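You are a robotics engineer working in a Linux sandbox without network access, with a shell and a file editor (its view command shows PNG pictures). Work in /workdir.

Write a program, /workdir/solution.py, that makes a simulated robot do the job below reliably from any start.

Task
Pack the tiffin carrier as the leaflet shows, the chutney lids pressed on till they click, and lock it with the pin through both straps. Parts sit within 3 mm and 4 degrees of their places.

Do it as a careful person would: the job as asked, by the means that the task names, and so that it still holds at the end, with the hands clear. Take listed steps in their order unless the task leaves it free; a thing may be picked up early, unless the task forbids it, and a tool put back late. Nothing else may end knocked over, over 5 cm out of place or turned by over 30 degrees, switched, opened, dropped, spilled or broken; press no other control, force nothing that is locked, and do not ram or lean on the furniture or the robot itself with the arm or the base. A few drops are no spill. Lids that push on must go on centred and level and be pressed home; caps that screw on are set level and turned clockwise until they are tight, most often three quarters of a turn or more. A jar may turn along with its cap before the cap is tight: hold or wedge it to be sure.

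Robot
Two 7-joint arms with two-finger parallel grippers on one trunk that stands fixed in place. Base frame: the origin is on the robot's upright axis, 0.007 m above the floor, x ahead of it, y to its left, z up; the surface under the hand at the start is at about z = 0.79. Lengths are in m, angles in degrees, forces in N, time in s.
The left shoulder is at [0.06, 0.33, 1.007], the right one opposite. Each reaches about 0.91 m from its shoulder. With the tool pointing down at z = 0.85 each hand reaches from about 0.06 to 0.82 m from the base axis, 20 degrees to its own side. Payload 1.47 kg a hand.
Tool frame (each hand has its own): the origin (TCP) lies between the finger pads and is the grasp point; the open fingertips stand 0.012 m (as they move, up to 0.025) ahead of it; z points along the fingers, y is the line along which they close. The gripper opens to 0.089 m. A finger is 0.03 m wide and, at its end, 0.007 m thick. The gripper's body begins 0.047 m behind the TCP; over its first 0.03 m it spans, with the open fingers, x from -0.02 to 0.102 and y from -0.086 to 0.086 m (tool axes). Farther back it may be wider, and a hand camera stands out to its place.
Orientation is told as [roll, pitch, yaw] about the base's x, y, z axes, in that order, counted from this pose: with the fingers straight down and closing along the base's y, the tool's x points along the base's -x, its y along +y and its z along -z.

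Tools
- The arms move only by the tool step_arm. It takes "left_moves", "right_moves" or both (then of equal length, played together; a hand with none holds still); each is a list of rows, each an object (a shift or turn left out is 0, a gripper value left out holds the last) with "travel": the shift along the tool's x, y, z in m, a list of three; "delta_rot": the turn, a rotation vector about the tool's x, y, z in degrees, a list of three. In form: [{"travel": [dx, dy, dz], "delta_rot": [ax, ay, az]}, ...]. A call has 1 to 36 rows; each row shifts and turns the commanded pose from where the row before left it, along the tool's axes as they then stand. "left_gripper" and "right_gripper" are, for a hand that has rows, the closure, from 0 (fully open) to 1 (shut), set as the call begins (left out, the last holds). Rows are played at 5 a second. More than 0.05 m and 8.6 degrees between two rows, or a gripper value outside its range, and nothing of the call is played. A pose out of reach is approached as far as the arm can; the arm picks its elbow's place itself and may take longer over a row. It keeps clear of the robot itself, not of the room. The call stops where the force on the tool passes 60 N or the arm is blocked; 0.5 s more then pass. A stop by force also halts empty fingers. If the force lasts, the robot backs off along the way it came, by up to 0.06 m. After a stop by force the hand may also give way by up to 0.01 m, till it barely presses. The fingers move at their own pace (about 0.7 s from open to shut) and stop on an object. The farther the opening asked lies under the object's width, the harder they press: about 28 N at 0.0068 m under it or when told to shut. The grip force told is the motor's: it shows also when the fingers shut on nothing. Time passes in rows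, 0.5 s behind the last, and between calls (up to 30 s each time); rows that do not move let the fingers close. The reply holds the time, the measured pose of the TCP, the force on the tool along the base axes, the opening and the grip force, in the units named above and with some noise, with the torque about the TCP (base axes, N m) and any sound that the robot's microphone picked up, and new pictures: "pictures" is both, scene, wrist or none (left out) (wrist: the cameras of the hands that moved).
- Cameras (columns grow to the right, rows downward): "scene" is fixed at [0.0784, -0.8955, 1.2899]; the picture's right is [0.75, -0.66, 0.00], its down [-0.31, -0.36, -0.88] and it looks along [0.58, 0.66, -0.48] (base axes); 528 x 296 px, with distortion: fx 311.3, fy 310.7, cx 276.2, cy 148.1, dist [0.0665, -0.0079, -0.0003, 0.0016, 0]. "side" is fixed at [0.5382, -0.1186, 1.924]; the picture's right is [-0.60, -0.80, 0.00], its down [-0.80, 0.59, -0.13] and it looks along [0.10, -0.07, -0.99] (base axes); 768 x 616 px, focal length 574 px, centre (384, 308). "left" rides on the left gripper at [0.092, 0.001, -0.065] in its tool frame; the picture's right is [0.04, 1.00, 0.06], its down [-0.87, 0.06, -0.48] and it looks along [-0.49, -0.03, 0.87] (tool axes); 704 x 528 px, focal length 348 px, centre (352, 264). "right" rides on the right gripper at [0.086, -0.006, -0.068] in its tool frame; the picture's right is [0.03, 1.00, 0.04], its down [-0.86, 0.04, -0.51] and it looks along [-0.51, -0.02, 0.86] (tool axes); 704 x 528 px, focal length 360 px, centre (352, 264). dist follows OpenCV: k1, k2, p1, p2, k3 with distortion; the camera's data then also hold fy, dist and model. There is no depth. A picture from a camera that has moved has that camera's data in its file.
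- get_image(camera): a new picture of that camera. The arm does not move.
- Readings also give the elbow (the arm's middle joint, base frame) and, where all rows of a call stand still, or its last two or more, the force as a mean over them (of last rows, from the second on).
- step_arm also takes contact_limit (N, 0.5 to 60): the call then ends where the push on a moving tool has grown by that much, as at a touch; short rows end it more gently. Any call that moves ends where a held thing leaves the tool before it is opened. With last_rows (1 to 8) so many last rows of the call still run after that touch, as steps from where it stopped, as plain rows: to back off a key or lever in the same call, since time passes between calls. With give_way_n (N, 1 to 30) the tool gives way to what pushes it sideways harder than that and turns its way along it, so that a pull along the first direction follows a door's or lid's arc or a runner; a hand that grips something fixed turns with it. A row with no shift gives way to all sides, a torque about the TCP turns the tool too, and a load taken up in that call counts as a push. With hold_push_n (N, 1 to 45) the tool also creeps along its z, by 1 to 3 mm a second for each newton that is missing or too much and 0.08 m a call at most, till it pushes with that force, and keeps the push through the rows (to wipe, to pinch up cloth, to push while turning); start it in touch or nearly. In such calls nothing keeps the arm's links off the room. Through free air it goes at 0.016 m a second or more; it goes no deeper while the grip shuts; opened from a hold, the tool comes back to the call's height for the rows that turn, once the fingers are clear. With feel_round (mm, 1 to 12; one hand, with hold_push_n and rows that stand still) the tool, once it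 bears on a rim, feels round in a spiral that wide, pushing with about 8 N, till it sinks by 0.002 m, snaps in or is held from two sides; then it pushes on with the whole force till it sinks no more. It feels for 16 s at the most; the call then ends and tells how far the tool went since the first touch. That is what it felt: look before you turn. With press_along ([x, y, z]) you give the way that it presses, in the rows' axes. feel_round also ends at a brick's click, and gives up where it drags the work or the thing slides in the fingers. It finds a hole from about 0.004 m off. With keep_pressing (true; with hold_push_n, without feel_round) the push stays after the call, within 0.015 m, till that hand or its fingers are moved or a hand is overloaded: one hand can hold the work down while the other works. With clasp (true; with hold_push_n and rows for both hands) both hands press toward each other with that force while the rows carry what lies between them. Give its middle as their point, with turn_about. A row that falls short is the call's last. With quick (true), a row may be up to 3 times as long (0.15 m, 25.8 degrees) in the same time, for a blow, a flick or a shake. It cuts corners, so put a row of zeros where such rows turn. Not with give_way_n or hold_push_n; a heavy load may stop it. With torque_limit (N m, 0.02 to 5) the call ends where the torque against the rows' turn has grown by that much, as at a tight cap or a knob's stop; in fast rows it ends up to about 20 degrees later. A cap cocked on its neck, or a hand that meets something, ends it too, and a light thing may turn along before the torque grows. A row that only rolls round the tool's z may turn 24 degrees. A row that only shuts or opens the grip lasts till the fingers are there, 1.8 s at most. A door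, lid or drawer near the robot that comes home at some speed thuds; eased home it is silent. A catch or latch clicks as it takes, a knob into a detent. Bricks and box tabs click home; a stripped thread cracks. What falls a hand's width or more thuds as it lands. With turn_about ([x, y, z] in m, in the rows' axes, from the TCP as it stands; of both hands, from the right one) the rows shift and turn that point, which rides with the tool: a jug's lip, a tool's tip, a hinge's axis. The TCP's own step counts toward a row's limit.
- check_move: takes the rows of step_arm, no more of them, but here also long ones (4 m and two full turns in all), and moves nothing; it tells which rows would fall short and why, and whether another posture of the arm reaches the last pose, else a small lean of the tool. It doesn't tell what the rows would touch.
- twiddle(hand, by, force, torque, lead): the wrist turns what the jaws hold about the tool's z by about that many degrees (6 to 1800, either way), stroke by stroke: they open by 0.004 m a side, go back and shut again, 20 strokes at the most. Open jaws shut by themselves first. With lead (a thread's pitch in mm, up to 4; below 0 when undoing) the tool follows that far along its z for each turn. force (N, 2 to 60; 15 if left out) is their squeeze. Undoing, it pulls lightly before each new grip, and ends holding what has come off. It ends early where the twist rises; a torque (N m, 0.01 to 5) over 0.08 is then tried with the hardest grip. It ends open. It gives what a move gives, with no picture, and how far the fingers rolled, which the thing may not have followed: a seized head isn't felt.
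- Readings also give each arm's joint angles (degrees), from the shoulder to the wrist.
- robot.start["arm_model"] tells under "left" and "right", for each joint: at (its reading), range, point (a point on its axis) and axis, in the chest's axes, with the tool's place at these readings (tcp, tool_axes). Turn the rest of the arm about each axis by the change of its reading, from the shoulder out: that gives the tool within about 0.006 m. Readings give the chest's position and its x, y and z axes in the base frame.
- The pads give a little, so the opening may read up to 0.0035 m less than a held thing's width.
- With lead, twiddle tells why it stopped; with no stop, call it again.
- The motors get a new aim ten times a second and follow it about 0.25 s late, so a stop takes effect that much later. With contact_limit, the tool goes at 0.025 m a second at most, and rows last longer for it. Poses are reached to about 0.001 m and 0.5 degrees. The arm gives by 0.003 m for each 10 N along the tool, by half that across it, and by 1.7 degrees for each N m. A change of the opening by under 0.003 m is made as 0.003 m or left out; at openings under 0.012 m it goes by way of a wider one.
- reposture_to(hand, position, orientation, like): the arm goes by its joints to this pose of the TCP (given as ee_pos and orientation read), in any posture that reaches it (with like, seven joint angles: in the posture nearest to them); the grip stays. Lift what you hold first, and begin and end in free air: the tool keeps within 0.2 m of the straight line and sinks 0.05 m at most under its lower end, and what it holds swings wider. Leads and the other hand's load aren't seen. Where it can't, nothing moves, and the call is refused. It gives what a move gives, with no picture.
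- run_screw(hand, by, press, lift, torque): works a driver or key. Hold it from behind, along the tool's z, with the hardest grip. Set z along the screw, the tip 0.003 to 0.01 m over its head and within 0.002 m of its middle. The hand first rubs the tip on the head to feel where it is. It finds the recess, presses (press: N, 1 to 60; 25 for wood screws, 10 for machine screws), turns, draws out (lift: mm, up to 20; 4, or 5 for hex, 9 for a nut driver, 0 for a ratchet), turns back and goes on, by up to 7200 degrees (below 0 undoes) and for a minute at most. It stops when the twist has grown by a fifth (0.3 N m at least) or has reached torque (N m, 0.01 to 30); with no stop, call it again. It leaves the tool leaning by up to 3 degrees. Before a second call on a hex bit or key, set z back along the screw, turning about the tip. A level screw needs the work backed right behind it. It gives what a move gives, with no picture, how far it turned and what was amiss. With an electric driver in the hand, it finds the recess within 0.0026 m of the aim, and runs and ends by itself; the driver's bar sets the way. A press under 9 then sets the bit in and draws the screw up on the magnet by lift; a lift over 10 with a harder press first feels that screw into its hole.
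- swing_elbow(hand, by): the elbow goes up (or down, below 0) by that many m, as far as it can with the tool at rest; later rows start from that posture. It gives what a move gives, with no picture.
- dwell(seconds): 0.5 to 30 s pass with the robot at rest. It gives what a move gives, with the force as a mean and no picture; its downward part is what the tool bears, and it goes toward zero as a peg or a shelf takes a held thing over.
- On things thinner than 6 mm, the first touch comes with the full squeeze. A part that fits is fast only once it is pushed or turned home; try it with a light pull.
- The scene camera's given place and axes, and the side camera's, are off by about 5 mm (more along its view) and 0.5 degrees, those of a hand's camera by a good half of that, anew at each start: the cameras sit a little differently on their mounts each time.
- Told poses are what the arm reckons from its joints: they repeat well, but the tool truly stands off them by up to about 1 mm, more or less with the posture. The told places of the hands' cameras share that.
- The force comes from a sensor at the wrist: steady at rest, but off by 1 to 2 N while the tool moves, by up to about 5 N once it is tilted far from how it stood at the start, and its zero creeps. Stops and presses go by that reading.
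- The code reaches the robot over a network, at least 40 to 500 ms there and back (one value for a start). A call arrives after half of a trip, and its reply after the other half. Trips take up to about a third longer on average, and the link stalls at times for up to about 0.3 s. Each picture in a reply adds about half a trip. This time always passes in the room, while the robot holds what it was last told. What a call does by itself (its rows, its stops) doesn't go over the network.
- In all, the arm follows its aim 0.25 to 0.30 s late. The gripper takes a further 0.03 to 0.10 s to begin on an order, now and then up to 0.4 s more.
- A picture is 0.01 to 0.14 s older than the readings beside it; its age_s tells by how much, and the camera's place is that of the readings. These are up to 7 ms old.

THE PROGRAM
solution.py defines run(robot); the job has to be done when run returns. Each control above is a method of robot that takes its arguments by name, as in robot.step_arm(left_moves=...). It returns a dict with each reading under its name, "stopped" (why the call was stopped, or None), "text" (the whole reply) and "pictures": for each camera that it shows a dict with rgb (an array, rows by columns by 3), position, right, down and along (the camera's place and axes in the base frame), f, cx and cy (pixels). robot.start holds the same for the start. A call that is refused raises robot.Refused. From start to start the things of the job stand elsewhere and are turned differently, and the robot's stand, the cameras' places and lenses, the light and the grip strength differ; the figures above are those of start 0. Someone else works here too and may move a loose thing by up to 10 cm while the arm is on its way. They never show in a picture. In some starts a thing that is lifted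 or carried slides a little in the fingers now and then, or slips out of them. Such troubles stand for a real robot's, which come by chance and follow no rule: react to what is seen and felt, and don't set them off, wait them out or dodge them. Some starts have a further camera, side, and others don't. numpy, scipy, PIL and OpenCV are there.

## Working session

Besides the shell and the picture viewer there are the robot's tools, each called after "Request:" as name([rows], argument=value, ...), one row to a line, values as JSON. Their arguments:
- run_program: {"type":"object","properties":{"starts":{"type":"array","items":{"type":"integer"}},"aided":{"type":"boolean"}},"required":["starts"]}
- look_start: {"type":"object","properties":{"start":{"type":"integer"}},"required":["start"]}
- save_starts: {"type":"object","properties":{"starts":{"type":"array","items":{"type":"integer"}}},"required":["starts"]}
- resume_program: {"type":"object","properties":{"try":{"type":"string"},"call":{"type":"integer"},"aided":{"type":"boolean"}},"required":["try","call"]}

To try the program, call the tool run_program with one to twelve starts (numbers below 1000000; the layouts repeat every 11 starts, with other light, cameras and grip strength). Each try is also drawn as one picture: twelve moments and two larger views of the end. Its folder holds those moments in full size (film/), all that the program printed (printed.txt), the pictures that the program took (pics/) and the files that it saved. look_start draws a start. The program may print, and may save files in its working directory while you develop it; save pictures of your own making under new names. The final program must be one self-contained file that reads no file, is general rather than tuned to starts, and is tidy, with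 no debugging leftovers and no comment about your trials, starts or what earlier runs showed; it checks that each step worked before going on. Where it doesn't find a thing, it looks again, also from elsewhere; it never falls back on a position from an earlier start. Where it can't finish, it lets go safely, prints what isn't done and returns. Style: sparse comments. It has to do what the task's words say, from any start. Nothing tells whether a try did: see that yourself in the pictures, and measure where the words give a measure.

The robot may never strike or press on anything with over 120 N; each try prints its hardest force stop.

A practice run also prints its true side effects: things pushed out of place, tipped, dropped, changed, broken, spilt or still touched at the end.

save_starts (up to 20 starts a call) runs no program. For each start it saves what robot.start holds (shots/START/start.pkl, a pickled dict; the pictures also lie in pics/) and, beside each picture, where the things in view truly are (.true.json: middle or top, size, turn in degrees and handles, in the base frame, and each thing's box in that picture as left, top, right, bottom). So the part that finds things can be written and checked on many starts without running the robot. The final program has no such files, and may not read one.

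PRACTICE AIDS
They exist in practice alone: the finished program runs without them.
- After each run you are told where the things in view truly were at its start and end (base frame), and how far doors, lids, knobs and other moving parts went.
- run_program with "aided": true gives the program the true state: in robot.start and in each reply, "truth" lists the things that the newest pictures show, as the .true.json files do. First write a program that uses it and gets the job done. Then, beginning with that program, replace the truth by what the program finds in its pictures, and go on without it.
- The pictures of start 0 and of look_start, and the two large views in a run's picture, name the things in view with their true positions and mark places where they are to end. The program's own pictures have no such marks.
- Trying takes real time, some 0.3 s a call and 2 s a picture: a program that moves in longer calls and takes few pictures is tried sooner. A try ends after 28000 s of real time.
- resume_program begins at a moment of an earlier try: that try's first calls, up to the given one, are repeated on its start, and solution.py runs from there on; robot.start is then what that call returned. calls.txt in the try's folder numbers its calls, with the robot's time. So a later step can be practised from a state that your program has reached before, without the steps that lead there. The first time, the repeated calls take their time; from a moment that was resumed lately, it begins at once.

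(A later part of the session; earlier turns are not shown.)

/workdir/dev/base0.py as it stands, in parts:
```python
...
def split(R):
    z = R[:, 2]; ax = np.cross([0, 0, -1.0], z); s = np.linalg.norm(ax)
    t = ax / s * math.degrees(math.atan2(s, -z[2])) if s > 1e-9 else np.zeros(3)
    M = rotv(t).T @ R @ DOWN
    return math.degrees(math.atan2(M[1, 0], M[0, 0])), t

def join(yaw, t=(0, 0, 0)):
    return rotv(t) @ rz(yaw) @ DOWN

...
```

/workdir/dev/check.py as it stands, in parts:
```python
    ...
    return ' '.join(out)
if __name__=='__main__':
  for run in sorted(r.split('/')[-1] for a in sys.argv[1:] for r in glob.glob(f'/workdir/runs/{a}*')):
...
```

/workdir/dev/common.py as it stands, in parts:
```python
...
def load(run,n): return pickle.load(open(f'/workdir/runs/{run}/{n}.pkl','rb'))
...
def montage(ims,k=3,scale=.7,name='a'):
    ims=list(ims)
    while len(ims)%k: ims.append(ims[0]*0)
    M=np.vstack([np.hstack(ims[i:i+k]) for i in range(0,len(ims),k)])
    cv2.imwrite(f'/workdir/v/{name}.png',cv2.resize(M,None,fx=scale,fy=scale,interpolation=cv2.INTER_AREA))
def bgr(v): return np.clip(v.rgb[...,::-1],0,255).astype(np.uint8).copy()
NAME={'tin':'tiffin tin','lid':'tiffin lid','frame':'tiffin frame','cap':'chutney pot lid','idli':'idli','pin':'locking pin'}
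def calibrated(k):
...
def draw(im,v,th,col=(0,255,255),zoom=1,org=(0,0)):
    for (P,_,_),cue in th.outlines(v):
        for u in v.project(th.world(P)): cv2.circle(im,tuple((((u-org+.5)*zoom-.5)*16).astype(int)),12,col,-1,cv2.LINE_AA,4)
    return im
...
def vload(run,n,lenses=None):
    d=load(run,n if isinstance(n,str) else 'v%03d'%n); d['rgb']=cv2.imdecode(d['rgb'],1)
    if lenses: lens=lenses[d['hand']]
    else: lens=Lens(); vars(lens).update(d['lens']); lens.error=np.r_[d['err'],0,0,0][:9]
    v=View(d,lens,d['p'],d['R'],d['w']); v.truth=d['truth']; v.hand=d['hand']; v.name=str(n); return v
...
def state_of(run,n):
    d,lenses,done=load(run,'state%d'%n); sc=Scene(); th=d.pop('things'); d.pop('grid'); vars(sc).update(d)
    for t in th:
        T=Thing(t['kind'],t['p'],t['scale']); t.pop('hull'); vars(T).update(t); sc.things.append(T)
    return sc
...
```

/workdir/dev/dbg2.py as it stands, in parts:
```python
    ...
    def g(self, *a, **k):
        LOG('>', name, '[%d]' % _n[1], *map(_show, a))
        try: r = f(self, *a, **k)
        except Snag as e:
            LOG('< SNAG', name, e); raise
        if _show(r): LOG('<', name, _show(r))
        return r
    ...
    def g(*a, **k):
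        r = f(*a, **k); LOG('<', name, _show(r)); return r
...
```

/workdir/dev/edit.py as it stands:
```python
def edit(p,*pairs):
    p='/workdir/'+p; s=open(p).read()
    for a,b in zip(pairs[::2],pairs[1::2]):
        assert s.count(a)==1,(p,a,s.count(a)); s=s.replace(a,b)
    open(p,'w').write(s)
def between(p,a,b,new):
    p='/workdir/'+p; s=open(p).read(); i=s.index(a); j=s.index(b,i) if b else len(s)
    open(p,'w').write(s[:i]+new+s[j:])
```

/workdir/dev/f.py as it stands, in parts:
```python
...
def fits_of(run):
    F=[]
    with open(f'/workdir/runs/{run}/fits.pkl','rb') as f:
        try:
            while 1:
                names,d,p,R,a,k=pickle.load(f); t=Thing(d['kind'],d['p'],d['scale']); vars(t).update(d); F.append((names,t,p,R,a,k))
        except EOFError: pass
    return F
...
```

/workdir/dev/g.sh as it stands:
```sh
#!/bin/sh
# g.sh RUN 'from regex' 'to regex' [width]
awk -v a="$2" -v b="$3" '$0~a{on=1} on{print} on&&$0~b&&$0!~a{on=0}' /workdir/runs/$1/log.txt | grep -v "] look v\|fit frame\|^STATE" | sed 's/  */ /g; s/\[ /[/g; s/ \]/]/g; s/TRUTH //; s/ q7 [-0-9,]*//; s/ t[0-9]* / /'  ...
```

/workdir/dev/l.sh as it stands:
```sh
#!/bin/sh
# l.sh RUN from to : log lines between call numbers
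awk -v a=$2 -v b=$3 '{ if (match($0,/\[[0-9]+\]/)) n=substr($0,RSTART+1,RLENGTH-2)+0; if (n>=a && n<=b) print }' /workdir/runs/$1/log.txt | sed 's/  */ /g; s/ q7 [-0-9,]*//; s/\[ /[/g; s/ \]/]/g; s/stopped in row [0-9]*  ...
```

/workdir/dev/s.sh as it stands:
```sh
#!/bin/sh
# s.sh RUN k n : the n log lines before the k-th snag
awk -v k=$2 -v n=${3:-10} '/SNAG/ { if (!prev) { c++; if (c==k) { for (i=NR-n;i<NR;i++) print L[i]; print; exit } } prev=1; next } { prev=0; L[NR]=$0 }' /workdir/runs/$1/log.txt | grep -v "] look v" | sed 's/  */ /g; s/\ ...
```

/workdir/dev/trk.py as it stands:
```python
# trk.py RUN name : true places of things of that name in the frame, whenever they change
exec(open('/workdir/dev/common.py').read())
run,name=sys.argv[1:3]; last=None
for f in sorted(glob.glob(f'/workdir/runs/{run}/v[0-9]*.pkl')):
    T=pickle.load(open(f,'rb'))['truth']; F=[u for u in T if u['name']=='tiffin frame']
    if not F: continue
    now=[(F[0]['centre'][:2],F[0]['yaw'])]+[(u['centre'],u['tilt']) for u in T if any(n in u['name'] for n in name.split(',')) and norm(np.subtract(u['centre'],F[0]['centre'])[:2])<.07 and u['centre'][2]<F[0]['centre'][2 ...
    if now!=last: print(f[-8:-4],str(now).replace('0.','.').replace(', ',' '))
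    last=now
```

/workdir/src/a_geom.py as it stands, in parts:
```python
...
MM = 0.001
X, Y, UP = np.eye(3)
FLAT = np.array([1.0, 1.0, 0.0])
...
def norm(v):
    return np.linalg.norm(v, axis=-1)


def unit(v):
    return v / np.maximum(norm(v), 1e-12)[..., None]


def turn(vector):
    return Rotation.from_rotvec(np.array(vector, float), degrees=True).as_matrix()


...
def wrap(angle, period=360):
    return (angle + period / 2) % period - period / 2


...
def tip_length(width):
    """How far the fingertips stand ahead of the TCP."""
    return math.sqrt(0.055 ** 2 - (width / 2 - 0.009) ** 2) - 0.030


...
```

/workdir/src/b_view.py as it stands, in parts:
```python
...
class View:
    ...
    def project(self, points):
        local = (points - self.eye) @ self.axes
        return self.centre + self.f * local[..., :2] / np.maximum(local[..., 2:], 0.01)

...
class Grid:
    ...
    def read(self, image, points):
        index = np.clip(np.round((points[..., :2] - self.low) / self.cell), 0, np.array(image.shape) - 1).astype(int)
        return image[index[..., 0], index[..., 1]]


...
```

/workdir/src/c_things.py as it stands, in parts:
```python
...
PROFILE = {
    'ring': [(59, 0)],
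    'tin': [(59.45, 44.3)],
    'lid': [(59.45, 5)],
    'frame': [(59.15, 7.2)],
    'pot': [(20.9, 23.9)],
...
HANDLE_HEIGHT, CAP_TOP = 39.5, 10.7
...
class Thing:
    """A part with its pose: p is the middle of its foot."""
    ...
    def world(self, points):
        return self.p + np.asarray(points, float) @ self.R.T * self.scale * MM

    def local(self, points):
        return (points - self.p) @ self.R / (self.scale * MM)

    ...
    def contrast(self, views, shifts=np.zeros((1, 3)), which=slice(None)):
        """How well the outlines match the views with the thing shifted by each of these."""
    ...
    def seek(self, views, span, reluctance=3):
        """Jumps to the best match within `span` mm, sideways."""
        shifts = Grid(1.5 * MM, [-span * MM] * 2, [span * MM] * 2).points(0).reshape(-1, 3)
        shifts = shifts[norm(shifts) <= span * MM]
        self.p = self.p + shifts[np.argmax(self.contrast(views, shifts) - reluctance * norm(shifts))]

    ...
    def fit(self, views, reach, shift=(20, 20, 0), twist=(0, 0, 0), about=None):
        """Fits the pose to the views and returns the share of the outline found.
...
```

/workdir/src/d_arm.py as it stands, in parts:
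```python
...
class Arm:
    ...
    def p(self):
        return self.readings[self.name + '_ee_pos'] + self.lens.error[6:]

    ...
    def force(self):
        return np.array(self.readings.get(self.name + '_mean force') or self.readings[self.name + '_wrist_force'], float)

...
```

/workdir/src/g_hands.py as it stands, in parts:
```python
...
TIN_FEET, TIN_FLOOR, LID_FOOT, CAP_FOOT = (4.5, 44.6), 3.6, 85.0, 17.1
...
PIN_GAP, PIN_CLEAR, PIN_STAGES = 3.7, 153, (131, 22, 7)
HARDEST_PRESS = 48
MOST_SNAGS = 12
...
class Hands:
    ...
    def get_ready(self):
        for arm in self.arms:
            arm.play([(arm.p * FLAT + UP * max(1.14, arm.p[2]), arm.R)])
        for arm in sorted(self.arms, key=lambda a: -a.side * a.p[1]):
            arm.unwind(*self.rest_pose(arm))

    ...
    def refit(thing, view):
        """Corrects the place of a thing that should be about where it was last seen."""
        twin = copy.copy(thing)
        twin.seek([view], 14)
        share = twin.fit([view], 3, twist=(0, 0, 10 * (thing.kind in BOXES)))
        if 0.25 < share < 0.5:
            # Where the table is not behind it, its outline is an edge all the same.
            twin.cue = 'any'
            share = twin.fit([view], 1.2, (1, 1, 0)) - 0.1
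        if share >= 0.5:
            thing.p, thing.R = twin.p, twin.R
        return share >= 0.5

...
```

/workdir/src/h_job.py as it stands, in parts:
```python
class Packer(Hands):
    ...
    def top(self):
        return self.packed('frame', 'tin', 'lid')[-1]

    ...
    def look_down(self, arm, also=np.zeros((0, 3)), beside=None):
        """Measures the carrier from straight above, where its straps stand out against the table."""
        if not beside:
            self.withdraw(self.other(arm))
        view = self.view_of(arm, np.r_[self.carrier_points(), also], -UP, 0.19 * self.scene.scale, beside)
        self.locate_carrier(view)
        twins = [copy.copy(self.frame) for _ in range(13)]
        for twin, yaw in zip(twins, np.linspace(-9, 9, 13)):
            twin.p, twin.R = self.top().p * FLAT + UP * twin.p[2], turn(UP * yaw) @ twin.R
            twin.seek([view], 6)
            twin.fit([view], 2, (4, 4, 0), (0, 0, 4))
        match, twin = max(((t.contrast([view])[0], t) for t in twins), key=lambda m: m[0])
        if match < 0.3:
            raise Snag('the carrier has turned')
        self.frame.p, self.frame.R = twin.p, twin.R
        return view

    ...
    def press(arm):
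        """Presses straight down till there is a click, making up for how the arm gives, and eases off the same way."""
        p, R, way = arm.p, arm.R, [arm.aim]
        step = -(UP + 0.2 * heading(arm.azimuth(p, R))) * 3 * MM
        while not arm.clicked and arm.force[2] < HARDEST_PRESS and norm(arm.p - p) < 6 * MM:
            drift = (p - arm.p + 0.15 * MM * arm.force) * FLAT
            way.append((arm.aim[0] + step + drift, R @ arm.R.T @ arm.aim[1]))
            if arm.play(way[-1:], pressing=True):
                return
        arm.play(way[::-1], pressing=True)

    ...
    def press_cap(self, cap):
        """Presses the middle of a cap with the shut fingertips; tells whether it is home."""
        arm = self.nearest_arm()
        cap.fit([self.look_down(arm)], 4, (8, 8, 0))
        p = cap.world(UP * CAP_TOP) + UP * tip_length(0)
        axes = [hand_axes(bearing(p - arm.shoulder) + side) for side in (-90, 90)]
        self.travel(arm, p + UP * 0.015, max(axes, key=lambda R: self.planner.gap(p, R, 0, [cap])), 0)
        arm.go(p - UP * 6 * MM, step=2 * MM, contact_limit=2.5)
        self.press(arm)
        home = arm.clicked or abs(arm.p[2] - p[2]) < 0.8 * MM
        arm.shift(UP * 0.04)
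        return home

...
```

```bash
cd /workdir && dev/g.sh 018_start40 'look v076' 'look v079' 150 | sed 's/ M \[[^]]*\]//; s/ err \[[^]]*\] [0-9.]*//' | head -40; dev/l.sh 018_start40 152 188 150 | grep "down\|fit idli\|load\|in_place" | sed 's/TRUTH //; s/ tilt [0-9./]*//; s/\[0. 0. 0.\] //'
```

```text
 load cap [0.96, 0.54, 0.54, 0.52] moved(tool) [0.2 -0.2 -0.6] [-0. -0.1 -0.] d [-0.1 0.4 0.6] tilt 0.3/0 v076
 [298] r n1 [0.5496 0.0245 0.9248] F [0. -0.1 0.1] w 53.1/27.5 
< fetch (right )
 fit pot green 1.00 moved [-0.6 -0.5 0.] [0. 0. 0.] d [0.1 0.2 -0.6] tilt 0.0/0 v076
 [299] r n2 [0.5485 0.0232 0.8616] F [0. 0. 0.2] w 53.1/28.1 2.5 
 [300] r n1 [0.5485 0.0232 0.8616] F [-0.2 0.1 0.1] w 53.1/27.2 
 [301] r n10 [0.5491 0.0233 0.8516] F [-0.3 0. 1.] w 53.1/28.2 2.5 TOUCH 
< lower 0.0018
 [302] r n0 [0.5491 0.0233 0.8515] F [-0. 0. 0.5] w 58.0/0.0 
 [303] r n3 [0.549 0.0236 0.8965] F [0.1 0. 0.] w 58.0/0.1 
< set_cap cap
> press_cap [303] cap
 [304] r n8 [0.5324 0.0242 0.9631] F [-0.1 0.1 0.1] w 58.0/0.0 
 down v077 [0.71] play [0.7 1.3] top d [-0.3 -0.1 -0.5] tilt 0.0/0 frame 0.77 d [-1. 0.6 0.2] yaw -90.4 -90.0 eye [-7. 29. 280.]
 fit cap any 0.99 moved [0.2 0.1 0.] [0. 0. 0.] d [0.2 -0.1 -1.4] tilt 0.0/0 v077
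 [306] r n15 [0.5436 0.0222 0.8759] F [0. 0.2 0.] w 0.0/21.2 
 [307] r n11 [0.5439 0.0225 0.8627] F [-0.1 -0.3 1.] w 0.0/22.3 2.5 TOUCH 
 [308] r n1 [0.5437 0.0229 0.8626] F [0.1 -0.4 4.3] w 0.0/21.8 
 [309] r n1 [0.5437 0.0229 0.8625] F [-0.2 0.3 7.6] w 0.0/22.1 
 [310] r n1 [0.544 0.023 0.8624] F [-0.9 0.7 11.4] w 0.0/22.0 
 [311] r n1 [0.5442 0.0229 0.8623] F [-1.4 -0.6 15.6] w 0.0/22.0 
 [312] r n1 [0.5443 0.0228 0.8622] F [-0.8 0.8 18.8] w 0.0/22.3 
 [313] r n1 [0.5444 0.0227 0.862] F [0. 0.5 20.9] w 0.0/21.7 
 [314] r n1 [0.545 0.0219 0.8623] F [0.5 -0.3 23.9] w 0.0/22.0 
 [315] r n1 [0.545 0.0218 0.8622] F [1. -1.7 28.7] w 0.0/21.9 
 [316] r n1 [0.5447 0.0221 0.8621] F [0.2 -3. 32.5] w 0.0/22.0 
 [317] r n1 [0.5446 0.0224 0.8621] F [2.1 -1.9 35.4] w 0.0/21.4 
 [318] r n1 [0.5444 0.0224 0.861] F [1.9 -2.4 38.] w 0.0/22.5 snap
 [319] r n12 [0.5436 0.0223 0.8624] F [-0.3 -0.2 0.2] w 0.0/21.9 
 [320] r n2 [0.5434 0.0229 0.9027] F [0. 0.1 -0.2] w 0.0/21.7 
< press_cap True
> pack [320] cap [0. -26.5 65.3]
> in_place [320] cap 1.8000
 [321] r n8 [0.5313 0.0816 1.0162] F [-0.1 -0.4 0.2] w 0.0/21.5 
 down v078 [0.91] play [-0.1 0.7] top d [0.2 0.1 -0.5] tilt 0.0/0 frame 0.91 d [0.2 0.3 0.2] yaw -90.0 -90.0 eye [-3. -2. 332.]
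 fit cap any 0.96 moved [-0.5 0.3 0.] [0. 0. 0.] d [0.2 -0.6 -0.4] tilt 0.0/0 v078
< in_place True
===== the check of the pots
> check_upper_tin [322]
> pack [322] tin [0. 0. 44.6]
> in_place [152] idli 1.6500
 down v042 [0.88] play [0.3 4.3] top d [1.1 0.1 -0.2] frame 0.63 d [0.8 -3.1 0.2] yaw -89.1 -90.0 eye [18. -27. 252.]
 fit idli any 0.89 moved [0.8 0.2 0.] d [0.5 -0.8 -0.5] v042
< in_place False
 fit idli any 0.67 moved [-0. 2.4 0.] d [-0. -0.4 -0.5] v043
 fit idli any 0.74 moved [0.2 -0.1 0.] d [0.2 -0.5 -0.5] v044
> in_place [165] idli 1.9000
 down v045 [0.88] play [0.3 4.] top d [1. 0.2 -0.2] frame 0.63 d [0.6 -2.8 0.2] yaw -89.2 -90.0 eye [20. -26. 252.]
 fit idli any 0.85 moved [0.3 0.1 0.] d [0.6 -0.8 -0.5] v045
< in_place True
> in_place [167] idli 2.1000
 down v046 [0.88] play [0.4 4.3] top d [1.1 0.1 -0.2] frame 0.62 d [0.7 -3.1 0.2] yaw -89.1 -90.0 eye [20. -25. 252.]
 fit idli any 0.86 moved [-0. 0.1 0.] d [0.7 0.7 -0.5] v046
< in_place True
> in_place [169] idli 2.1000
 down v047 [0.88] play [0.4 4.3] top d [1.1 0.1 -0.2] frame 0.61 d [0.7 -3.2 0.2] yaw -89.1 -90.0 eye [20. -25. 252.]
 fit idli any 0.81 moved [0.7 0.1 0.] d [1. 0.6 -0.5] v047
< in_place False
 fit idli any 0.94 moved [1.1 0.9 0.] d [0.1 1. -0.5] v048
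 fit idli any 0.88 moved [0.2 -0.5 0.] d [0.3 0.5 -0.5] v049
> in_place [185] idli 2.3500
 down v050 [0.88] play [1. 1.1] top d [0.6 0.3 -0.2] frame 1.00 d [-0.4 0.3 0.2] yaw -90.4 -90.0 eye [-29. -6. 253.]
 fit idli any 0.96 moved [-0.2 -0. 0.] d [-0.1 0.8 -0.5] v050
< in_place True
```

```bash
cd /workdir && cat > /tmp/t4.py <<'EOF'
exec(open('/workdir/dev/common.py').read())
import re
for d in sorted(glob.glob('/workdir/runs/01[5678]_*')):
    L=open(d+'/log.txt').read()
    m=re.search(r'===== the upper tin.*?look v(\d+)',L,re.S)
    if not m: continue
    last=None; out=[]
    for f in sorted(glob.glob(d+'/v[0-9]*.pkl'))[int(m.group(1)):]:
        I=[(u['centre'],u['yaw']) for u in pickle.load(open(f,'rb'))['truth'] if u['name']=='idli']
        if len(I)<3: continue
        now=np.array([i[0] for i in I]); yaw=np.array([i[1] for i in I])
        if last is not None and norm(now-last).max()>.0016: out.append((f[-7:-4],(norm(now-last)*1e3).round(1).tolist(),(yaw-ly).tolist()))
        last,ly=now,yaw
    if out: print(d[-11:],out[:4])
EOF
python /tmp/t4.py; python dev/f.py 018_start40 42:frame:tin 50:frame:tin; cat runs/01[678]*/log.txt | grep " down v" | sed 's/.* frame \([0-9.]*\) d \[ *\([-0-9.]*\) *\([-0-9.]*\).*/\1 \2 \3/' | awk '{b=int($1*10); e=sqrt($2*$2+$3*$3); n[b]++; s[b]+=e; if(e>2)k[b]++} END{for(b in n) print b/10,n[b],s[b]/n[b],k[b]+0}' | sort -n
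```

```text
/015_start0 [('152', [2.2, 1.4, 2.0], [0.0, 0.0, 1.0])]
/016_start1 [('109', [12.1, 10.5, 10.9], [1.0, 1.0, 1.0]), ('111', [31.3, 29.2, 28.6], [3.0, 3.0, 2.0]), ('126', [2.0, 2.2, 3.0], [0.0, 0.0, 0.0]), ('129', [2.0, 2.0, 2.0], [0.0, 0.0, 0.0])]
/016_start3 [('097', [4.1, 4.1, 4.1], [-1.0, 0.0, -1.0]), ('100', [4.0, 3.0, 3.2], [0.0, 0.0, 0.0]), ('103', [2.0, 1.0, 2.0], [0.0, -1.0, 0.0]), ('106', [5.1, 5.4, 5.4], [-1.0, 0.0, -1.0])]
/016_start6 [('108', [4.1, 4.1, 4.1], [1.0, 1.0, 1.0]), ('109', [3.2, 3.2, 3.2], [-1.0, -1.0, -1.0]), ('110', [2.8, 2.2, 2.8], [0.0, 0.0, 0.0])]
/016_start8 [('098', [13.0, 12.0, 12.0], [-360.0, 0.0, 0.0])]
/016_start9 [('104', [2.0, 1.0, 1.4], [1.0, 1.0, 1.0]), ('110', [9.1, 9.1, 9.1], [1.0, 0.0, 1.0]), ('113', [4.0, 2.0, 3.6], [-3.0, -2.0, -2.0]), ('137', [1.4, 1.4, 2.2], [1.0, 1.0, 0.0])]
018_start40 [('078', [3.6, 0.0, 0.0], [0.0, 0.0, 0.0])]
0.4 1 1.7 0
0.5 5 0.671923 0
0.6 30 1.19326 4
0.7 68 0.99114 5
0.8 173 0.802684 1
0.9 416 0.656249 3
1 61 0.694292 0Traceback (most recent call last):
  File "/workdir/dev/f.py", line 16, in <module>
    if kind: im=zoomed(v,[f[1] for f in fs],size=528); im=np.hstack([im,im[:,:176]*0])
                ~~~~~~^^^^^^^^^^^^^^^^^^^^^^^^^^^^^^^
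  File "<string>", line 36, in zoomed
ValueError: need at least one array to concatenate
```

View /workdir/v/a.png

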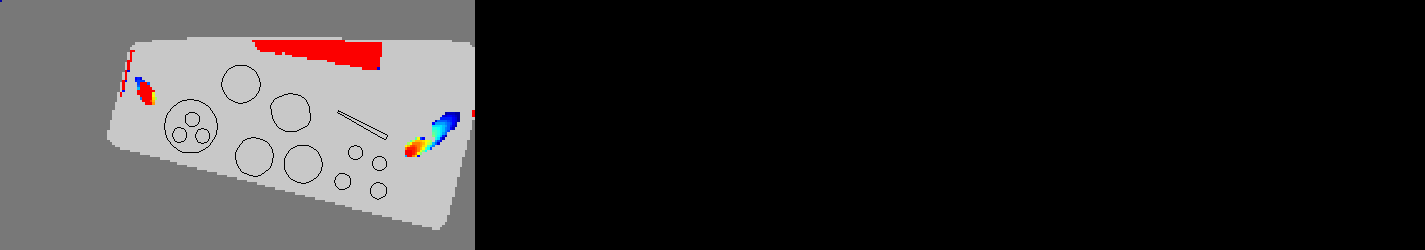

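```bash
cd /workdir && dev/s.sh 018_start33 1 5 170; cat > /tmp/t5.py <<'EOF'
exec(open('/workdir/dev/common.py').read())
import re
CASES=[]
for d in sorted(glob.glob('/workdir/runs/01[678]_*')):
    run=d.split('/')[-1]
    for m in re.finditer(r' down (v\d+) .*play \[(.*?)\] top d \[(.*?)\].* frame ([\d.]+) d \[(.*?)\].*yaw (\S+) (\S+) eye \[(.*?)\]',open(d+'/log.txt').read()):
        a=lambda i: np.array(m.group(i).split(),float)
        CASES.append((run,m.group(1),a(2),a(3),a(4)[0],a(5),a(6)[0],a(8)))
def rebuild(c):
    v=vload(c[0],c[1]); T=v.truth; f=[u for u in T if u['name']=='tiffin frame'][0]
    n=min(int(g.split('state')[-1][:-4]) for g in glob.glob(f'/workdir/runs/{c[0]}/state*.pkl'))
    if c[0] not in SC: SC[c[0]]=state_of(c[0],n)
    s,z=SC[c[0]].scale,SC[c[0]].z
    fr=Thing('frame',np.r_[np.array(f['centre'][:2])+c[5][:2]*MM,z],s,c[6]); top=fr
    ins=sorted([u for u in T if u['name'] in('tiffin tin','tiffin lid') and norm(np.subtract(u['centre'],f['centre'])[:2])<.01],key=lambda u:u['centre'][2])
    if ins:
        k=len(ins)-1; top=Thing(['tin','tin','lid'][k],np.r_[np.array(ins[-1]['centre'][:2])+c[3][:2]*MM,z+(TIN_FEET+(LID_FOOT,))[k]*s*MM],s,c[6]+90)
        fr.filled=fr.local(top.p)[2]+PROFILE[top.kind][0][1]
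    return v,fr,top,np.array(f['centre'])
SC={}
if __name__=='__main__':
  ims=[]; seen=set()
  for c in CASES:
    if norm(c[5][:2]-c[3][:2])>1.7:
        print(c[0],c[1],'play',c[2],'match',c[4],'frame',c[5][:2],'top',c[3][:2],'eye',c[7])
        if c[0] in seen: continue
        seen.add(c[0]); v,fr,top,_=rebuild(c)
        for k in (-1,1):
            u=v.project(fr.world([[k*62,0,90]]))[0].round(); h=55
            im=cv2.resize(cv2.getRectSubPix(bgr(v),(2*h,2*h),(u[0]-.5,u[1]-.5)),(330,330),interpolation=cv2.INTER_CUBIC)
            draw(im,v,fr,(255,0,255),3,u-h); cv2.putText(im,c[0][1:4]+c[0][9:]+c[1],(5,20),0,.6,(0,255,255),1); ims.append(im)
  montage(ims[:12],4,1)
EOF
python /tmp/t5.py | head -24
```

```text
< pick left
 [309] t790 l n36 [0.5304 -0.0161 1.0129] err [0.7 -0.3 0.] 0.2 F [0.6 -0.7 -1.5] M [0.08 0.04 0.02] w 17.0/28.1 
 load lid [0.88, 0.88, 0.88, 0.88] moved(tool) [-0. -0.4 -0.3] [0.2 -0.3 0.] d [-0.5 0.2 0.3] tilt 0.2/0 v083
 fit tin solid 0.25 moved [-0.6 -0.2 0.] [0. 0. 0.] d [1. -0.1 -0.5] tilt 0.0/0 v083
< SNAG fetch the carrier is not where it was
016_start9 v111 play [4.6 1.2] match 0.97 frame [-5.5 -0.3] top [-1.  -0.1] eye [-58.  24. 326.]
017_start24 v073 play [-5.   0.7] match 0.77 frame [6.4 0.4] top [0.4 0.2] eye [-33. -50. 275.]
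018_start36 v083 play [-0.4  0.9] match 0.78 frame [1.7 1.1] top [0.2 0.1] eye [ 10.   7. 283.]
018_start40 v042 play [0.3 4.3] match 0.63 frame [ 0.8 -3.1] top [1.1 0.1] eye [ 18. -27. 252.]
018_start40 v045 play [0.3 4. ] match 0.63 frame [ 0.6 -2.8] top [1.  0.2] eye [ 20. -26. 252.]
018_start40 v046 play [0.4 4.3] match 0.62 frame [ 0.7 -3.1] top [1.1 0.1] eye [ 20. -25. 252.]
018_start40 v047 play [0.4 4.3] match 0.61 frame [ 0.7 -3.2] top [1.1 0.1] eye [ 20. -25. 252.]
```

View /workdir/v/a.png

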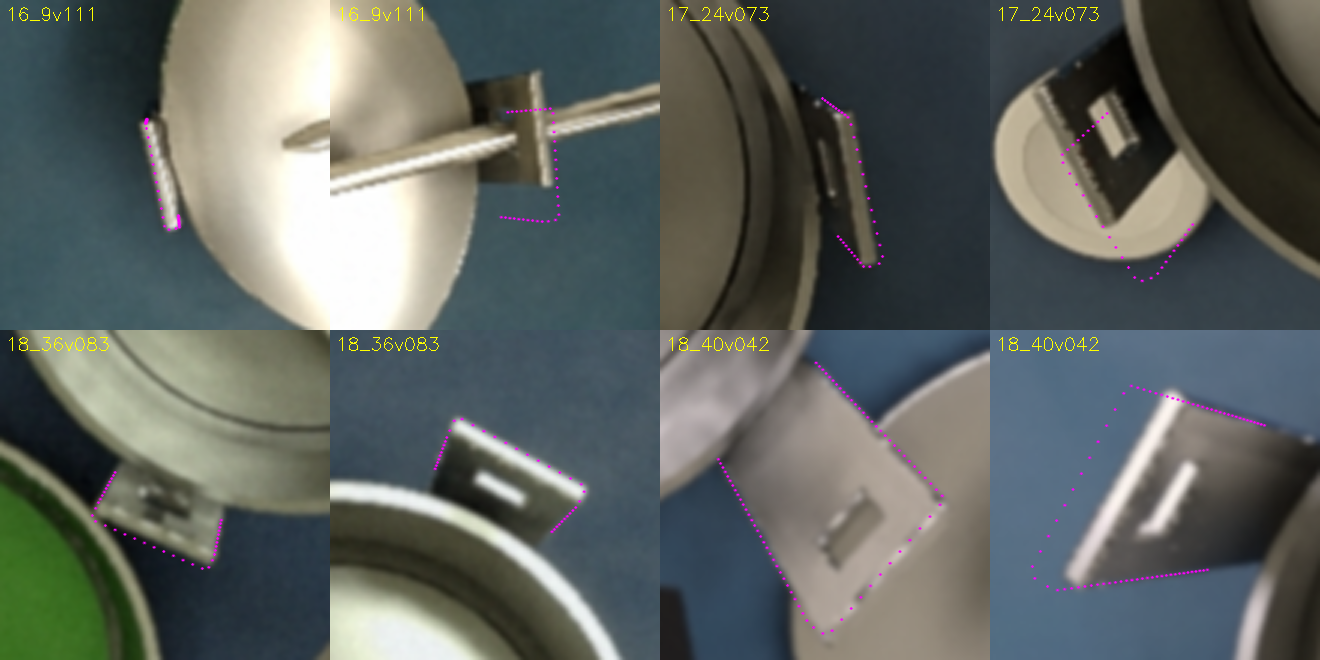

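```bash
cd /workdir && cat > /tmp/t6.py <<'EOF'
import sys; part=int(sys.argv[1]); __name__='x'
exec(open('/tmp/t5.py').read())
def variant(v,fr,top,span,prior,pen):
    twins=[copy.copy(fr) for _ in range(13)]
    for twin,yaw in zip(twins,np.linspace(-9,9,13)+.7):
        twin.p,twin.R=top.p*FLAT+UP*twin.p[2],turn(UP*yaw)@twin.R
        if span: twin.seek([v],span)
        twin.fit([v],2,(prior,prior,0),(0,0,4))
    m,t=max(((t.contrast([v])[0]-pen*(norm((t.p-top.p)*FLAT)/MM)**2,t) for t in twins),key=lambda m:m[0])
    return t
out=[]
for i,c in enumerate(CASES):
    if i%2!=part or (c[4]>.85 and i%6>1 and norm(c[5][:2]-c[3][:2])<1.3): continue
    v,fr,top,true=rebuild(c); ty=[u for u in v.truth if u['name']=='tiffin frame'][0]['yaw']
    if top is fr: continue
    row=[]
    for a in ((6,4,0),(3,4,.02),(0,4,.02),(0,1,.02),(3,1,.02),(0,.5,.02)):
        t=variant(v,fr,top,*a); row.append((norm((t.p-true)[:2]/MM-c[3][:2]),abs(wrap(t.yaw-ty,180))))
    row.append((norm((top.p-true)[:2]/MM-c[3][:2]),0))
    out.append(row)
np.save(f'/tmp/o{part}.npy',out)
EOF
(OMP_NUM_THREADS=1 python /tmp/t6.py 0 & OMP_NUM_THREADS=1 python /tmp/t6.py 1; wait); python -c "
import numpy as np
o=np.concatenate([np.load(f'/tmp/o{k}.npy') for k in (0,1)]); print(o.shape)
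for k in range(o.shape[1]): print(k,'mean %.2f p95 %.2f max %.1f n>1.7 %d | yaw mean %.2f max %.1f n>2 %d'%(o[:,k,0].mean(),np.percentile(o[:,k,0],95),o[:,k,0].max(),(o[:,k,0]>1.7).sum(),o[:,k,1].mean(),o[:,k,1].max(),(o[:,k,1]>2).sum()))"; python dev/f.py 018_start33 83
```

```text
(387, 7, 2)
0 mean 0.73 p95 1.34 max 6.0 n>1.7 6 | yaw mean 0.31 max 4.3 n>2 1
1 mean 0.68 p95 1.30 max 1.8 n>1.7 1 | yaw mean 0.30 max 1.3 n>2 0
2 mean 0.69 p95 1.29 max 1.8 n>1.7 1 | yaw mean 0.31 max 1.5 n>2 0
3 mean 0.68 p95 1.29 max 1.9 n>1.7 5 | yaw mean 0.31 max 1.3 n>2 0
4 mean 0.68 p95 1.26 max 2.1 n>1.7 2 | yaw mean 0.30 max 1.3 n>2 0
5 mean 0.75 p95 1.74 max 2.2 n>1.7 21 | yaw mean 0.35 max 1.8 n>2 0
6 mean 0.96 p95 2.24 max 2.8 n>1.7 39 | yaw mean 0.00 max 0.0 n>2 0
```

View /workdir/v/a.png

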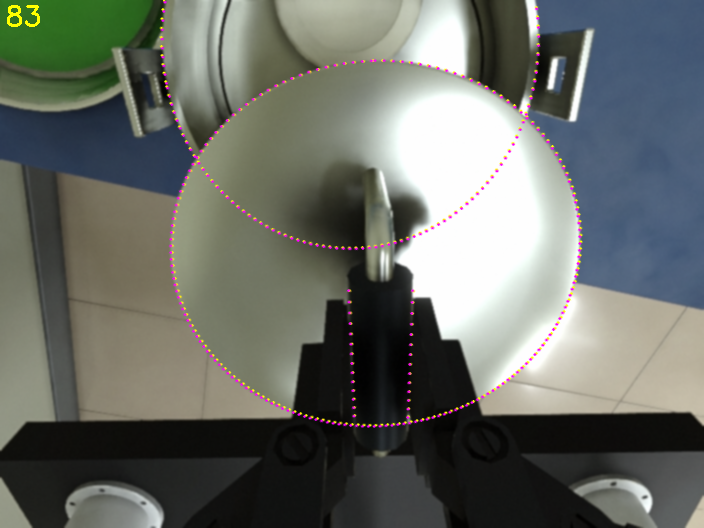

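```bash
cd /workdir && cat > /tmp/t4.py <<'EOF'
exec(open('/workdir/dev/common.py').read())
import re
for d in sorted(glob.glob('/workdir/runs/01[678]_*')):
    run=d.split('/')[-1]; L=open(d+'/log.txt').read(); out=[]
    n=min(int(g.split('state')[-1][:-4]) for g in glob.glob(d+'/state*.pkl')); sc=state_of(run,n)
    home=sc.z+(TIN_FEET[1]+TIN_FLOOR+CAP_FOOT+CAP_TOP)*sc.scale*MM+tip_length(0)
    for b in re.findall(r'> press_cap.*?< press_cap',L,re.S):
        rows=[(float(m.group(1).split()[2]),float(m.group(2).split()[2]),m.group(3)) for m in re.finditer(r' n\d+ \[(.*?)\].* F \[(.*?)\](.*)',b)]
        t=[i for i,r in enumerate(rows) if 'TOUCH' in r[2]]; s=[i for i,r in enumerate(rows) if 'snap' in r[2]]
        if t and s: out.append('touch %.1f pre %.1f snap %.1f F%.0f'%((rows[t[0]][0]-home)/MM,(rows[s[0]-1][0]-home)/MM,(rows[s[0]][0]-home)/MM,max(r[1] for r in rows)))
    print(run[1:4]+run[9:],'%.2f'%sc.scale,' | '.join(out))
EOF
python /tmp/t4.py
```

```text
16_1 1.00 touch 0.7 pre -0.1 snap -0.8 F22 | touch 1.0 pre 0.3 snap -0.8 F19
16_10 1.13 touch 1.9 pre 1.4 snap 0.5 F12 | touch 2.1 pre 1.6 snap 0.5 F15
16_3 1.20 touch 1.3 pre 0.9 snap -0.4 F15 | touch 1.0 pre 0.6 snap -0.3 F18
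16_5 1.01 touch 1.1 pre 0.9 snap -0.2 F7 | touch 1.0 pre 0.7 snap -0.2 F11
16_6 1.00 touch 0.8 pre 0.0 snap -0.8 F25 | touch 1.0 pre 0.3 snap -0.4 F20
16_7 1.06 touch 0.9 pre 0.4 snap -0.5 F9 | touch 0.9 pre 0.7 snap -0.6 F7
16_8 1.23 touch 1.6 pre 0.8 snap -0.1 F39 | touch 1.4 pre 0.5 snap -0.5 F31
16_9 1.09 touch 0.9 pre -0.2 snap -1.0 F31 | touch 0.8 pre -0.1 snap -0.9 F38
17_22 1.30 touch 1.2 pre 0.9 snap -0.0 F38 | touch 1.3 pre 0.5 snap -0.5 F33
17_23 1.00 touch 1.7 pre 0.9 snap 0.6 F38 | touch 1.6 pre 0.9 snap 0.0 F30
17_24 1.02 touch 1.1 pre 0.6 snap -0.3 F16 | touch 1.4 pre 0.9 snap -0.2 F19
17_25 1.20 touch 1.0 pre 0.4 snap -0.4 F38 | touch 1.1 pre 0.6 snap -0.4 F29
17_26 1.10 
17_27 1.01 touch 1.5 pre 1.1 snap -0.0 F10 | touch 1.6 pre 1.2 snap -0.1 F10
17_28 0.99 touch 1.0 pre 0.3 snap -1.0 F36 | touch 1.2 pre 0.2 snap -0.7 F36
17_29 1.06 touch 1.0 pre 0.1 snap -0.8 F22 | touch 0.9 pre 0.3 snap -0.8 F25
17_30 1.23 touch 1.4 pre 1.0 snap -0.3 F18 | touch 1.3 pre 0.9 snap 0.0 F10
17_31 1.10 touch 0.5 pre 0.0 snap -1.2 F16 | touch 0.4 pre -0.1 snap -1.4 F17
17_32 1.13 touch 1.0 pre 0.3 snap -0.8 F23 | touch 0.9 pre 0.4 snap -0.6 F21
18_26 1.10 touch 1.1 pre 0.1 snap -0.7 F21 | touch 1.1 pre 0.3 snap -0.5 F22
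18_33 1.30 touch 1.4 pre 1.0 snap 0.3 F9
18_34 1.00 touch 1.9 pre 1.4 snap 0.2 F11 | touch 1.3 pre 0.9 snap -0.0 F16
18_35 1.01 touch 1.1 pre -0.2 snap -1.0 F35 | touch 0.9 pre -0.3 snap -0.9 F43
18_36 1.21 touch 0.7 pre 0.2 snap -0.8 F22 | touch 0.8 pre 0.3 snap -0.5 F21
18_37 1.09 touch 2.5 pre 1.2 snap 0.1 F38 | touch 2.6 pre 1.8 snap 0.7 F34
18_38 1.01 touch 1.5 pre 0.7 snap -0.3 F25 | touch 1.4 pre 0.7 snap -0.5 F24
18_39 1.00 touch 1.5 pre 0.6 snap -0.0 F16 | touch 1.4 pre 0.7 snap -0.8 F21
18_40 1.06 touch 1.3 pre 0.4 snap -0.3 F35 | touch 1.2 pre 0.6 snap -0.5 F38
18_41 1.23 touch 1.0 pre 0.7 snap -0.1 F10 | touch 1.3 pre 0.9 snap -0.2 F9
18_42 1.10 touch 1.6 pre 0.9 snap -0.0 F37 | touch 1.6 pre 0.9 snap -0.0 F21
18_43 1.13 touch 1.5 pre 0.5 snap -0.4 F32 | touch 1.5 pre 0.4 snap -0.3 F26
```

```bash
cd /workdir && cat > /tmp/e.py <<'EOF'
exec(open('/workdir/dev/edit.py').read())
edit('src/h_job.py',
"twin.seek([view], 6)","twin.seek([view], 3)",
"""        match, twin = max(((t.contrast([view])[0], t) for t in twins), key=lambda m: m[0])
        if match < 0.3:""","""        twin = max(twins, key=lambda t: t.contrast([view])[0] - (norm((t.p - self.top().p) * FLAT) / (7 * MM)) ** 2)
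        if twin.contrast([view])[0] < 0.3:""",
'''        """Presses straight down till there is a click, making up for how the arm gives, and eases off the same way."""
        p, R, way = arm.p, arm.R, [arm.aim]
''','''        """Presses straight down till something clicks in, making up for how the arm gives, and eases off the same way."""
        p, R, way, arm.heard = arm.p, arm.R, [arm.aim], ''
''',
"while not arm.clicked and arm.force[2] < HARDEST_PRESS and norm(arm.p - p) < 6 * MM:","while not (arm.clicked and arm.p[2] < p[2] - 0.9 * MM) and arm.force[2] < HARDEST_PRESS and norm(arm.p - p) < 6 * MM:",
"""        home = arm.clicked or abs(arm.p[2] - p[2]) < 0.8 * MM""","""        home = arm.clicked or abs(arm.p[2] - p[2]) < 1.3 * MM""",
"""            for arm in self.arms:
                arm.heard = ''
""","")
edit('src/g_hands.py',"HARDEST_PRESS = 48","HARDEST_PRESS = 51","if 0.25 < share < 0.5:","if 0.15 < share < 0.5:")
EOF
python /tmp/e.py; for r in 017_start24 017_start25 017_start27 017_start32; do echo $r; python dev/trk.py $r "chutney pot,tiffin tin" | tail -3 | sed 's/ 0)/)/g' | cut -c1-200; dev/g.sh $r '===== the check' '===== the lid' 150 | grep "down\|fit cap\|< in_place" | sed 's/ tilt [0-9./]*//; s/\[0. 0. 0.\] //; s/ yaw.*//' | tail -6; done
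```

```text
017_start24
v091 [([.601 -.001] -89.0) ([.602 -.001 .724]) ([.601 -.001 .765]) ([.574 -.001 .758]) ([.629 .001 .758]) ([.629 .001 .768]) ([.574 -.001 .768])]
v100 [([.601 -.001] -89.0) ([.602 -.001 .724]) ([.601 -.001 .765]) ([.574 -.001 .758]) ([.63 .001 .758]) ([.63 .001 .768]) ([.574 -.001 .768])]
v117 [([.601 -.001] -89.0) ([.602 -.001 .724]) ([.601 -.001 .764]) ([.574 -.001 .758]) ([.63 .001 .758]) ([.63 .001 .768]) ([.574 -.001 .768])]
 down v094 [0.89] play [-0.3 -0.1] top d [0.4 0.3 -0.9] frame 0.92 d [0.7 0.4 -0.7]
 fit cap any 0.93 moved [-0.1 0.9 0.] d [0.3 -0.8 -0.1] v094
< in_place True
 down v095 [0.89] play [-0.3 -0.1] top d [0.3 0.3 -0.9] frame 0.94 d [0.6 0.4 -0.7]
 fit cap any 0.96 moved [0. 0.1 0.] d [0.2 -0.5 -0.1] v095
< in_place True
017_start25
v080 [([.591 -.001] -89.0) ([.592 .0 .861]) ([.591 -.001 .813]) ([.56 .001 .853]) ([.622 .002 .853]) ([.622 .002 .865]) ([.56 .001 .865])]
v088 [([.591 -.001] -89.0) ([.592 .0 .861]) ([.591 -.001 .813]) ([.56 .001 .853]) ([.623 .002 .853]) ([.623 .002 .865]) ([.56 .001 .865])]
v094 [([.591 -.001] -89.0) ([.592 .0 .861]) ([.591 -.001 .813]) ([.56 .001 .853]) ([.622 .002 .853]) ([.622 .002 .865]) ([.56 .001 .865])]
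 down v082 [0.84] play [1.3 1.] top d [-0.4 1.1 -0.1] frame 0.93 d [-0.6 1.1 -0.]
 fit cap any 0.94 moved [-1. 0.6 0.] d [0.3 -0.1 0.5] v082
< in_place True
 down v083 [0.83] play [1.3 1.] top d [-0.3 1. -0.1] frame 0.92 d [-0.6 1. -0.]
 fit cap any 0.88 moved [-0.4 1.2 0.] d [0.3 0.3 0.5] v083
< in_place True
017_start27
v074 [([.611 -.001] -9.0) ([.611 -.002 .774]) ([.611 -.001 .733]) ([.585 -.002 .767]) ([.639 -.001 .767]) ([.639 -.001 .777]) ([.585 -.002 .778])]
v075 [([.611 -.001] -9.0) ([.611 -.002 .774]) ([.611 -.001 .733]) ([.585 -.002 .767]) ([.639 -.001 .767]) ([.639 -.001 .777]) ([.585 -.002 .777])]
v084 [([.611 -.001] -9.0) ([.612 -.002 .774]) ([.611 -.001 .733]) ([.585 -.002 .767]) ([.64 .0 .767]) ([.64 .0 .777]) ([.585 -.002 .777])]
 down v078 [0.88] play [-0.5 -0.6] top d [-0.2 0.7 -1.4] frame 0.90 d [0.3 0.3 -1.1]
 fit cap any 0.94 moved [-0.1 -0.2 0.] d [-0.5 0.4 -0.5] v078
< in_place True
 down v079 [0.89] play [-0.4 -0.6] top d [-0.3 0.8 -1.4] frame 0.94 d [0.1 0.4 -1.1]
 fit cap any 0.97 moved [-0.1 -0.1 0.] d [-0.6 0.2 -0.5] v079
< in_place True
017_start32
v097 [([.584 -.001] -9.0) ([.583 -.001 .767]) ([.584 -.001 .721]) ([.554 .001 .759]) ([.613 -.001 .759]) ([.613 -.001 .771]) ([.554 .001 .772])]
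v098 [([.584 -.001] -9.0) ([.583 -.001 .767]) ([.584 -.001 .721]) ([.553 .001 .759]) ([.613 -.001 .759]) ([.613 -.001 .771]) ([.553 .001 .771])]
v115 [([.584 -.001] -89.0) ([.583 -.001 .767]) ([.584 -.001 .721]) ([.554 .001 .759]) ([.613 -.001 .759]) ([.613 -.001 .771]) ([.554 .001 .771])]
 down v101 [0.65] play [-1.3 0.5] top d [-1. 1.3 -0.8] frame 0.83 d [-0.7 0.8 0.]
 fit cap any 1.00 moved [0. 0.2 0.] d [-1.4 0.8 -0.5] v101
< in_place True
 down v102 [0.65] play [-1.3 0.4] top d [-1. 1.3 -0.8] frame 0.84 d [-0.8 0.8 0.]
 fit cap any 0.93 moved [0.1 0.1 0.] d [-0.6 0.1 -0.5] v102
< in_place True
```

```bash
cd /workdir && cat > /tmp/t7.py <<'EOF'
exec(open('/workdir/dev/common.py').read())
import re
R=collections.defaultdict(list); C2=[]
for d in sorted(glob.glob('/workdir/runs/01[678]_*')):
    for m in re.finditer(r'> in_place \[\d+\] (cap|idli|pot).*? down (v\d+) [^\n]*top d \[(.*?)\][^\n]* frame [\d.]+ d \[(.*?)\][^\n]*\n +fit \w+ \w+ ([\d.]+) [^\n]*TRUTH d \[(.*?)\]',open(d+'/log.txt').read(),re.S):
        a=lambda i: np.array(m.group(i).split(),float)[:2]
        R[m.group(1)].append(np.r_[a(6)-a(3),a(6)-a(4)]); C2.append((d.split('/')[-1],m.group(1),m.group(2),a(3),a(6)))
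if __name__=='__main__':
  for k,r in R.items():
    r=np.array(r); r=r[norm(r)<8]; print(k,len(r),'mean',r.mean(0).round(2),'sd',r.std(0).round(2),'max',norm(r[:,:2]).max().round(1),norm(r[:,2:]).max().round(1))
  seen=set()
  for c in sorted(C2,key=lambda c:-norm(c[4]-c[3])):
    if c[1]=='cap' and c[0] not in seen and len(seen)<6: seen.add(c[0]); print(c[0],c[2][1:]+':cap',end=' ',file=sys.stderr)
EOF
python /tmp/t7.py 2>/tmp/args; cat /tmp/args; python dev/f.py $(cat /tmp/args)
```

```text
idli 180 mean [ 0.    0.15 -0.08  0.28] sd [0.57 0.62 0.68 0.83] max 2.2 3.8
pot 69 mean [ 0.17 -0.01  0.11 -0.09] sd [0.38 0.35 0.96 0.41] max 1.3 6.2
cap 127 mean [-0.12 -0.41 -0.19 -0.56] sd [0.46 0.41 0.49 0.5 ] max 1.9 1.9
017_start24 085:cap 016_start8 078:cap 017_start25 082:cap 018_start36 086:cap 017_start32 102:cap 018_start37 066:cap 
```

View /workdir/v/a.png

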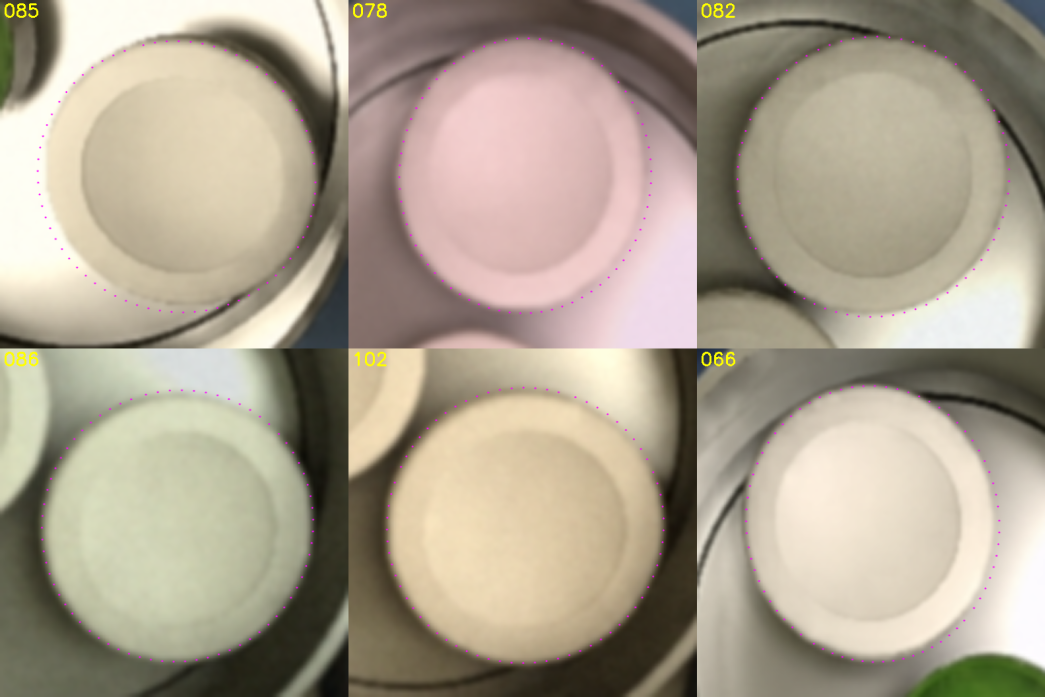

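```bash
cd /workdir && cat > /tmp/t8.py <<'EOF'
__name__='x'
exec(open('/tmp/t7.py').read()); exec(open('/workdir/dev/f.py').read())
old=Thing.measure; grow=[]
def new(self,view,reach):
    P,g,o,q=old(self,view,reach)
    if len(P)>15 and norm(unit(g[q>.25]).mean(0))<.25:
        m=np.clip(np.median((o/norm(g))[q>.25]),-.7*MM,.7*MM); o=o-m*norm(g); grow.append(m)
    return P,g,o,q
FF={}; E=collections.defaultdict(list)
for run,kind,vn,dt,d in C2:
    if run not in FF: FF={run:fits_of(run)}
    f=[f for f in FF[run] if f[0]==[vn] and f[1].kind==kind][0]; v=vload(run,vn); row=[]
    for m in (old,new):
        Thing.measure=m; t=copy.copy(f[1]); t.p,t.R=f[2],f[3]; grow[:]=[np.nan]; sh=t.fit([v],*f[4]); row+=[*((t.p-f[1].p)[:2]/MM+d-dt),sh]
    E[kind].append(row+[grow[-1]/MM/t.scale])
for k,e in E.items():
    e=np.array(e); print(k,'mean',np.nanmean(e,0).round(2),'sd',np.nanstd(e,0).round(2),'max',norm(e[:,:2]).max().round(1),norm(e[:,3:5]).max().round(1),np.isnan(e).sum())
EOF
python /tmp/t8.py
```

```text
idli mean [ 0.    0.15  0.92 -0.03  0.1   0.95 -0.28] sd [0.57 0.62 0.07 0.53 0.58 0.04 0.17] max 2.2 2.0 0
pot mean [ 0.17 -0.01  1.    0.15 -0.01  1.    0.08] sd [0.38 0.35 0.01 0.38 0.35 0.   0.08] max 1.3 1.3 0
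cap mean [-0.12 -0.41  0.93 -0.11 -0.26  0.98 -0.31] sd [0.46 0.41 0.06 0.43 0.39 0.04 0.12] max 1.9 1.3 2
```

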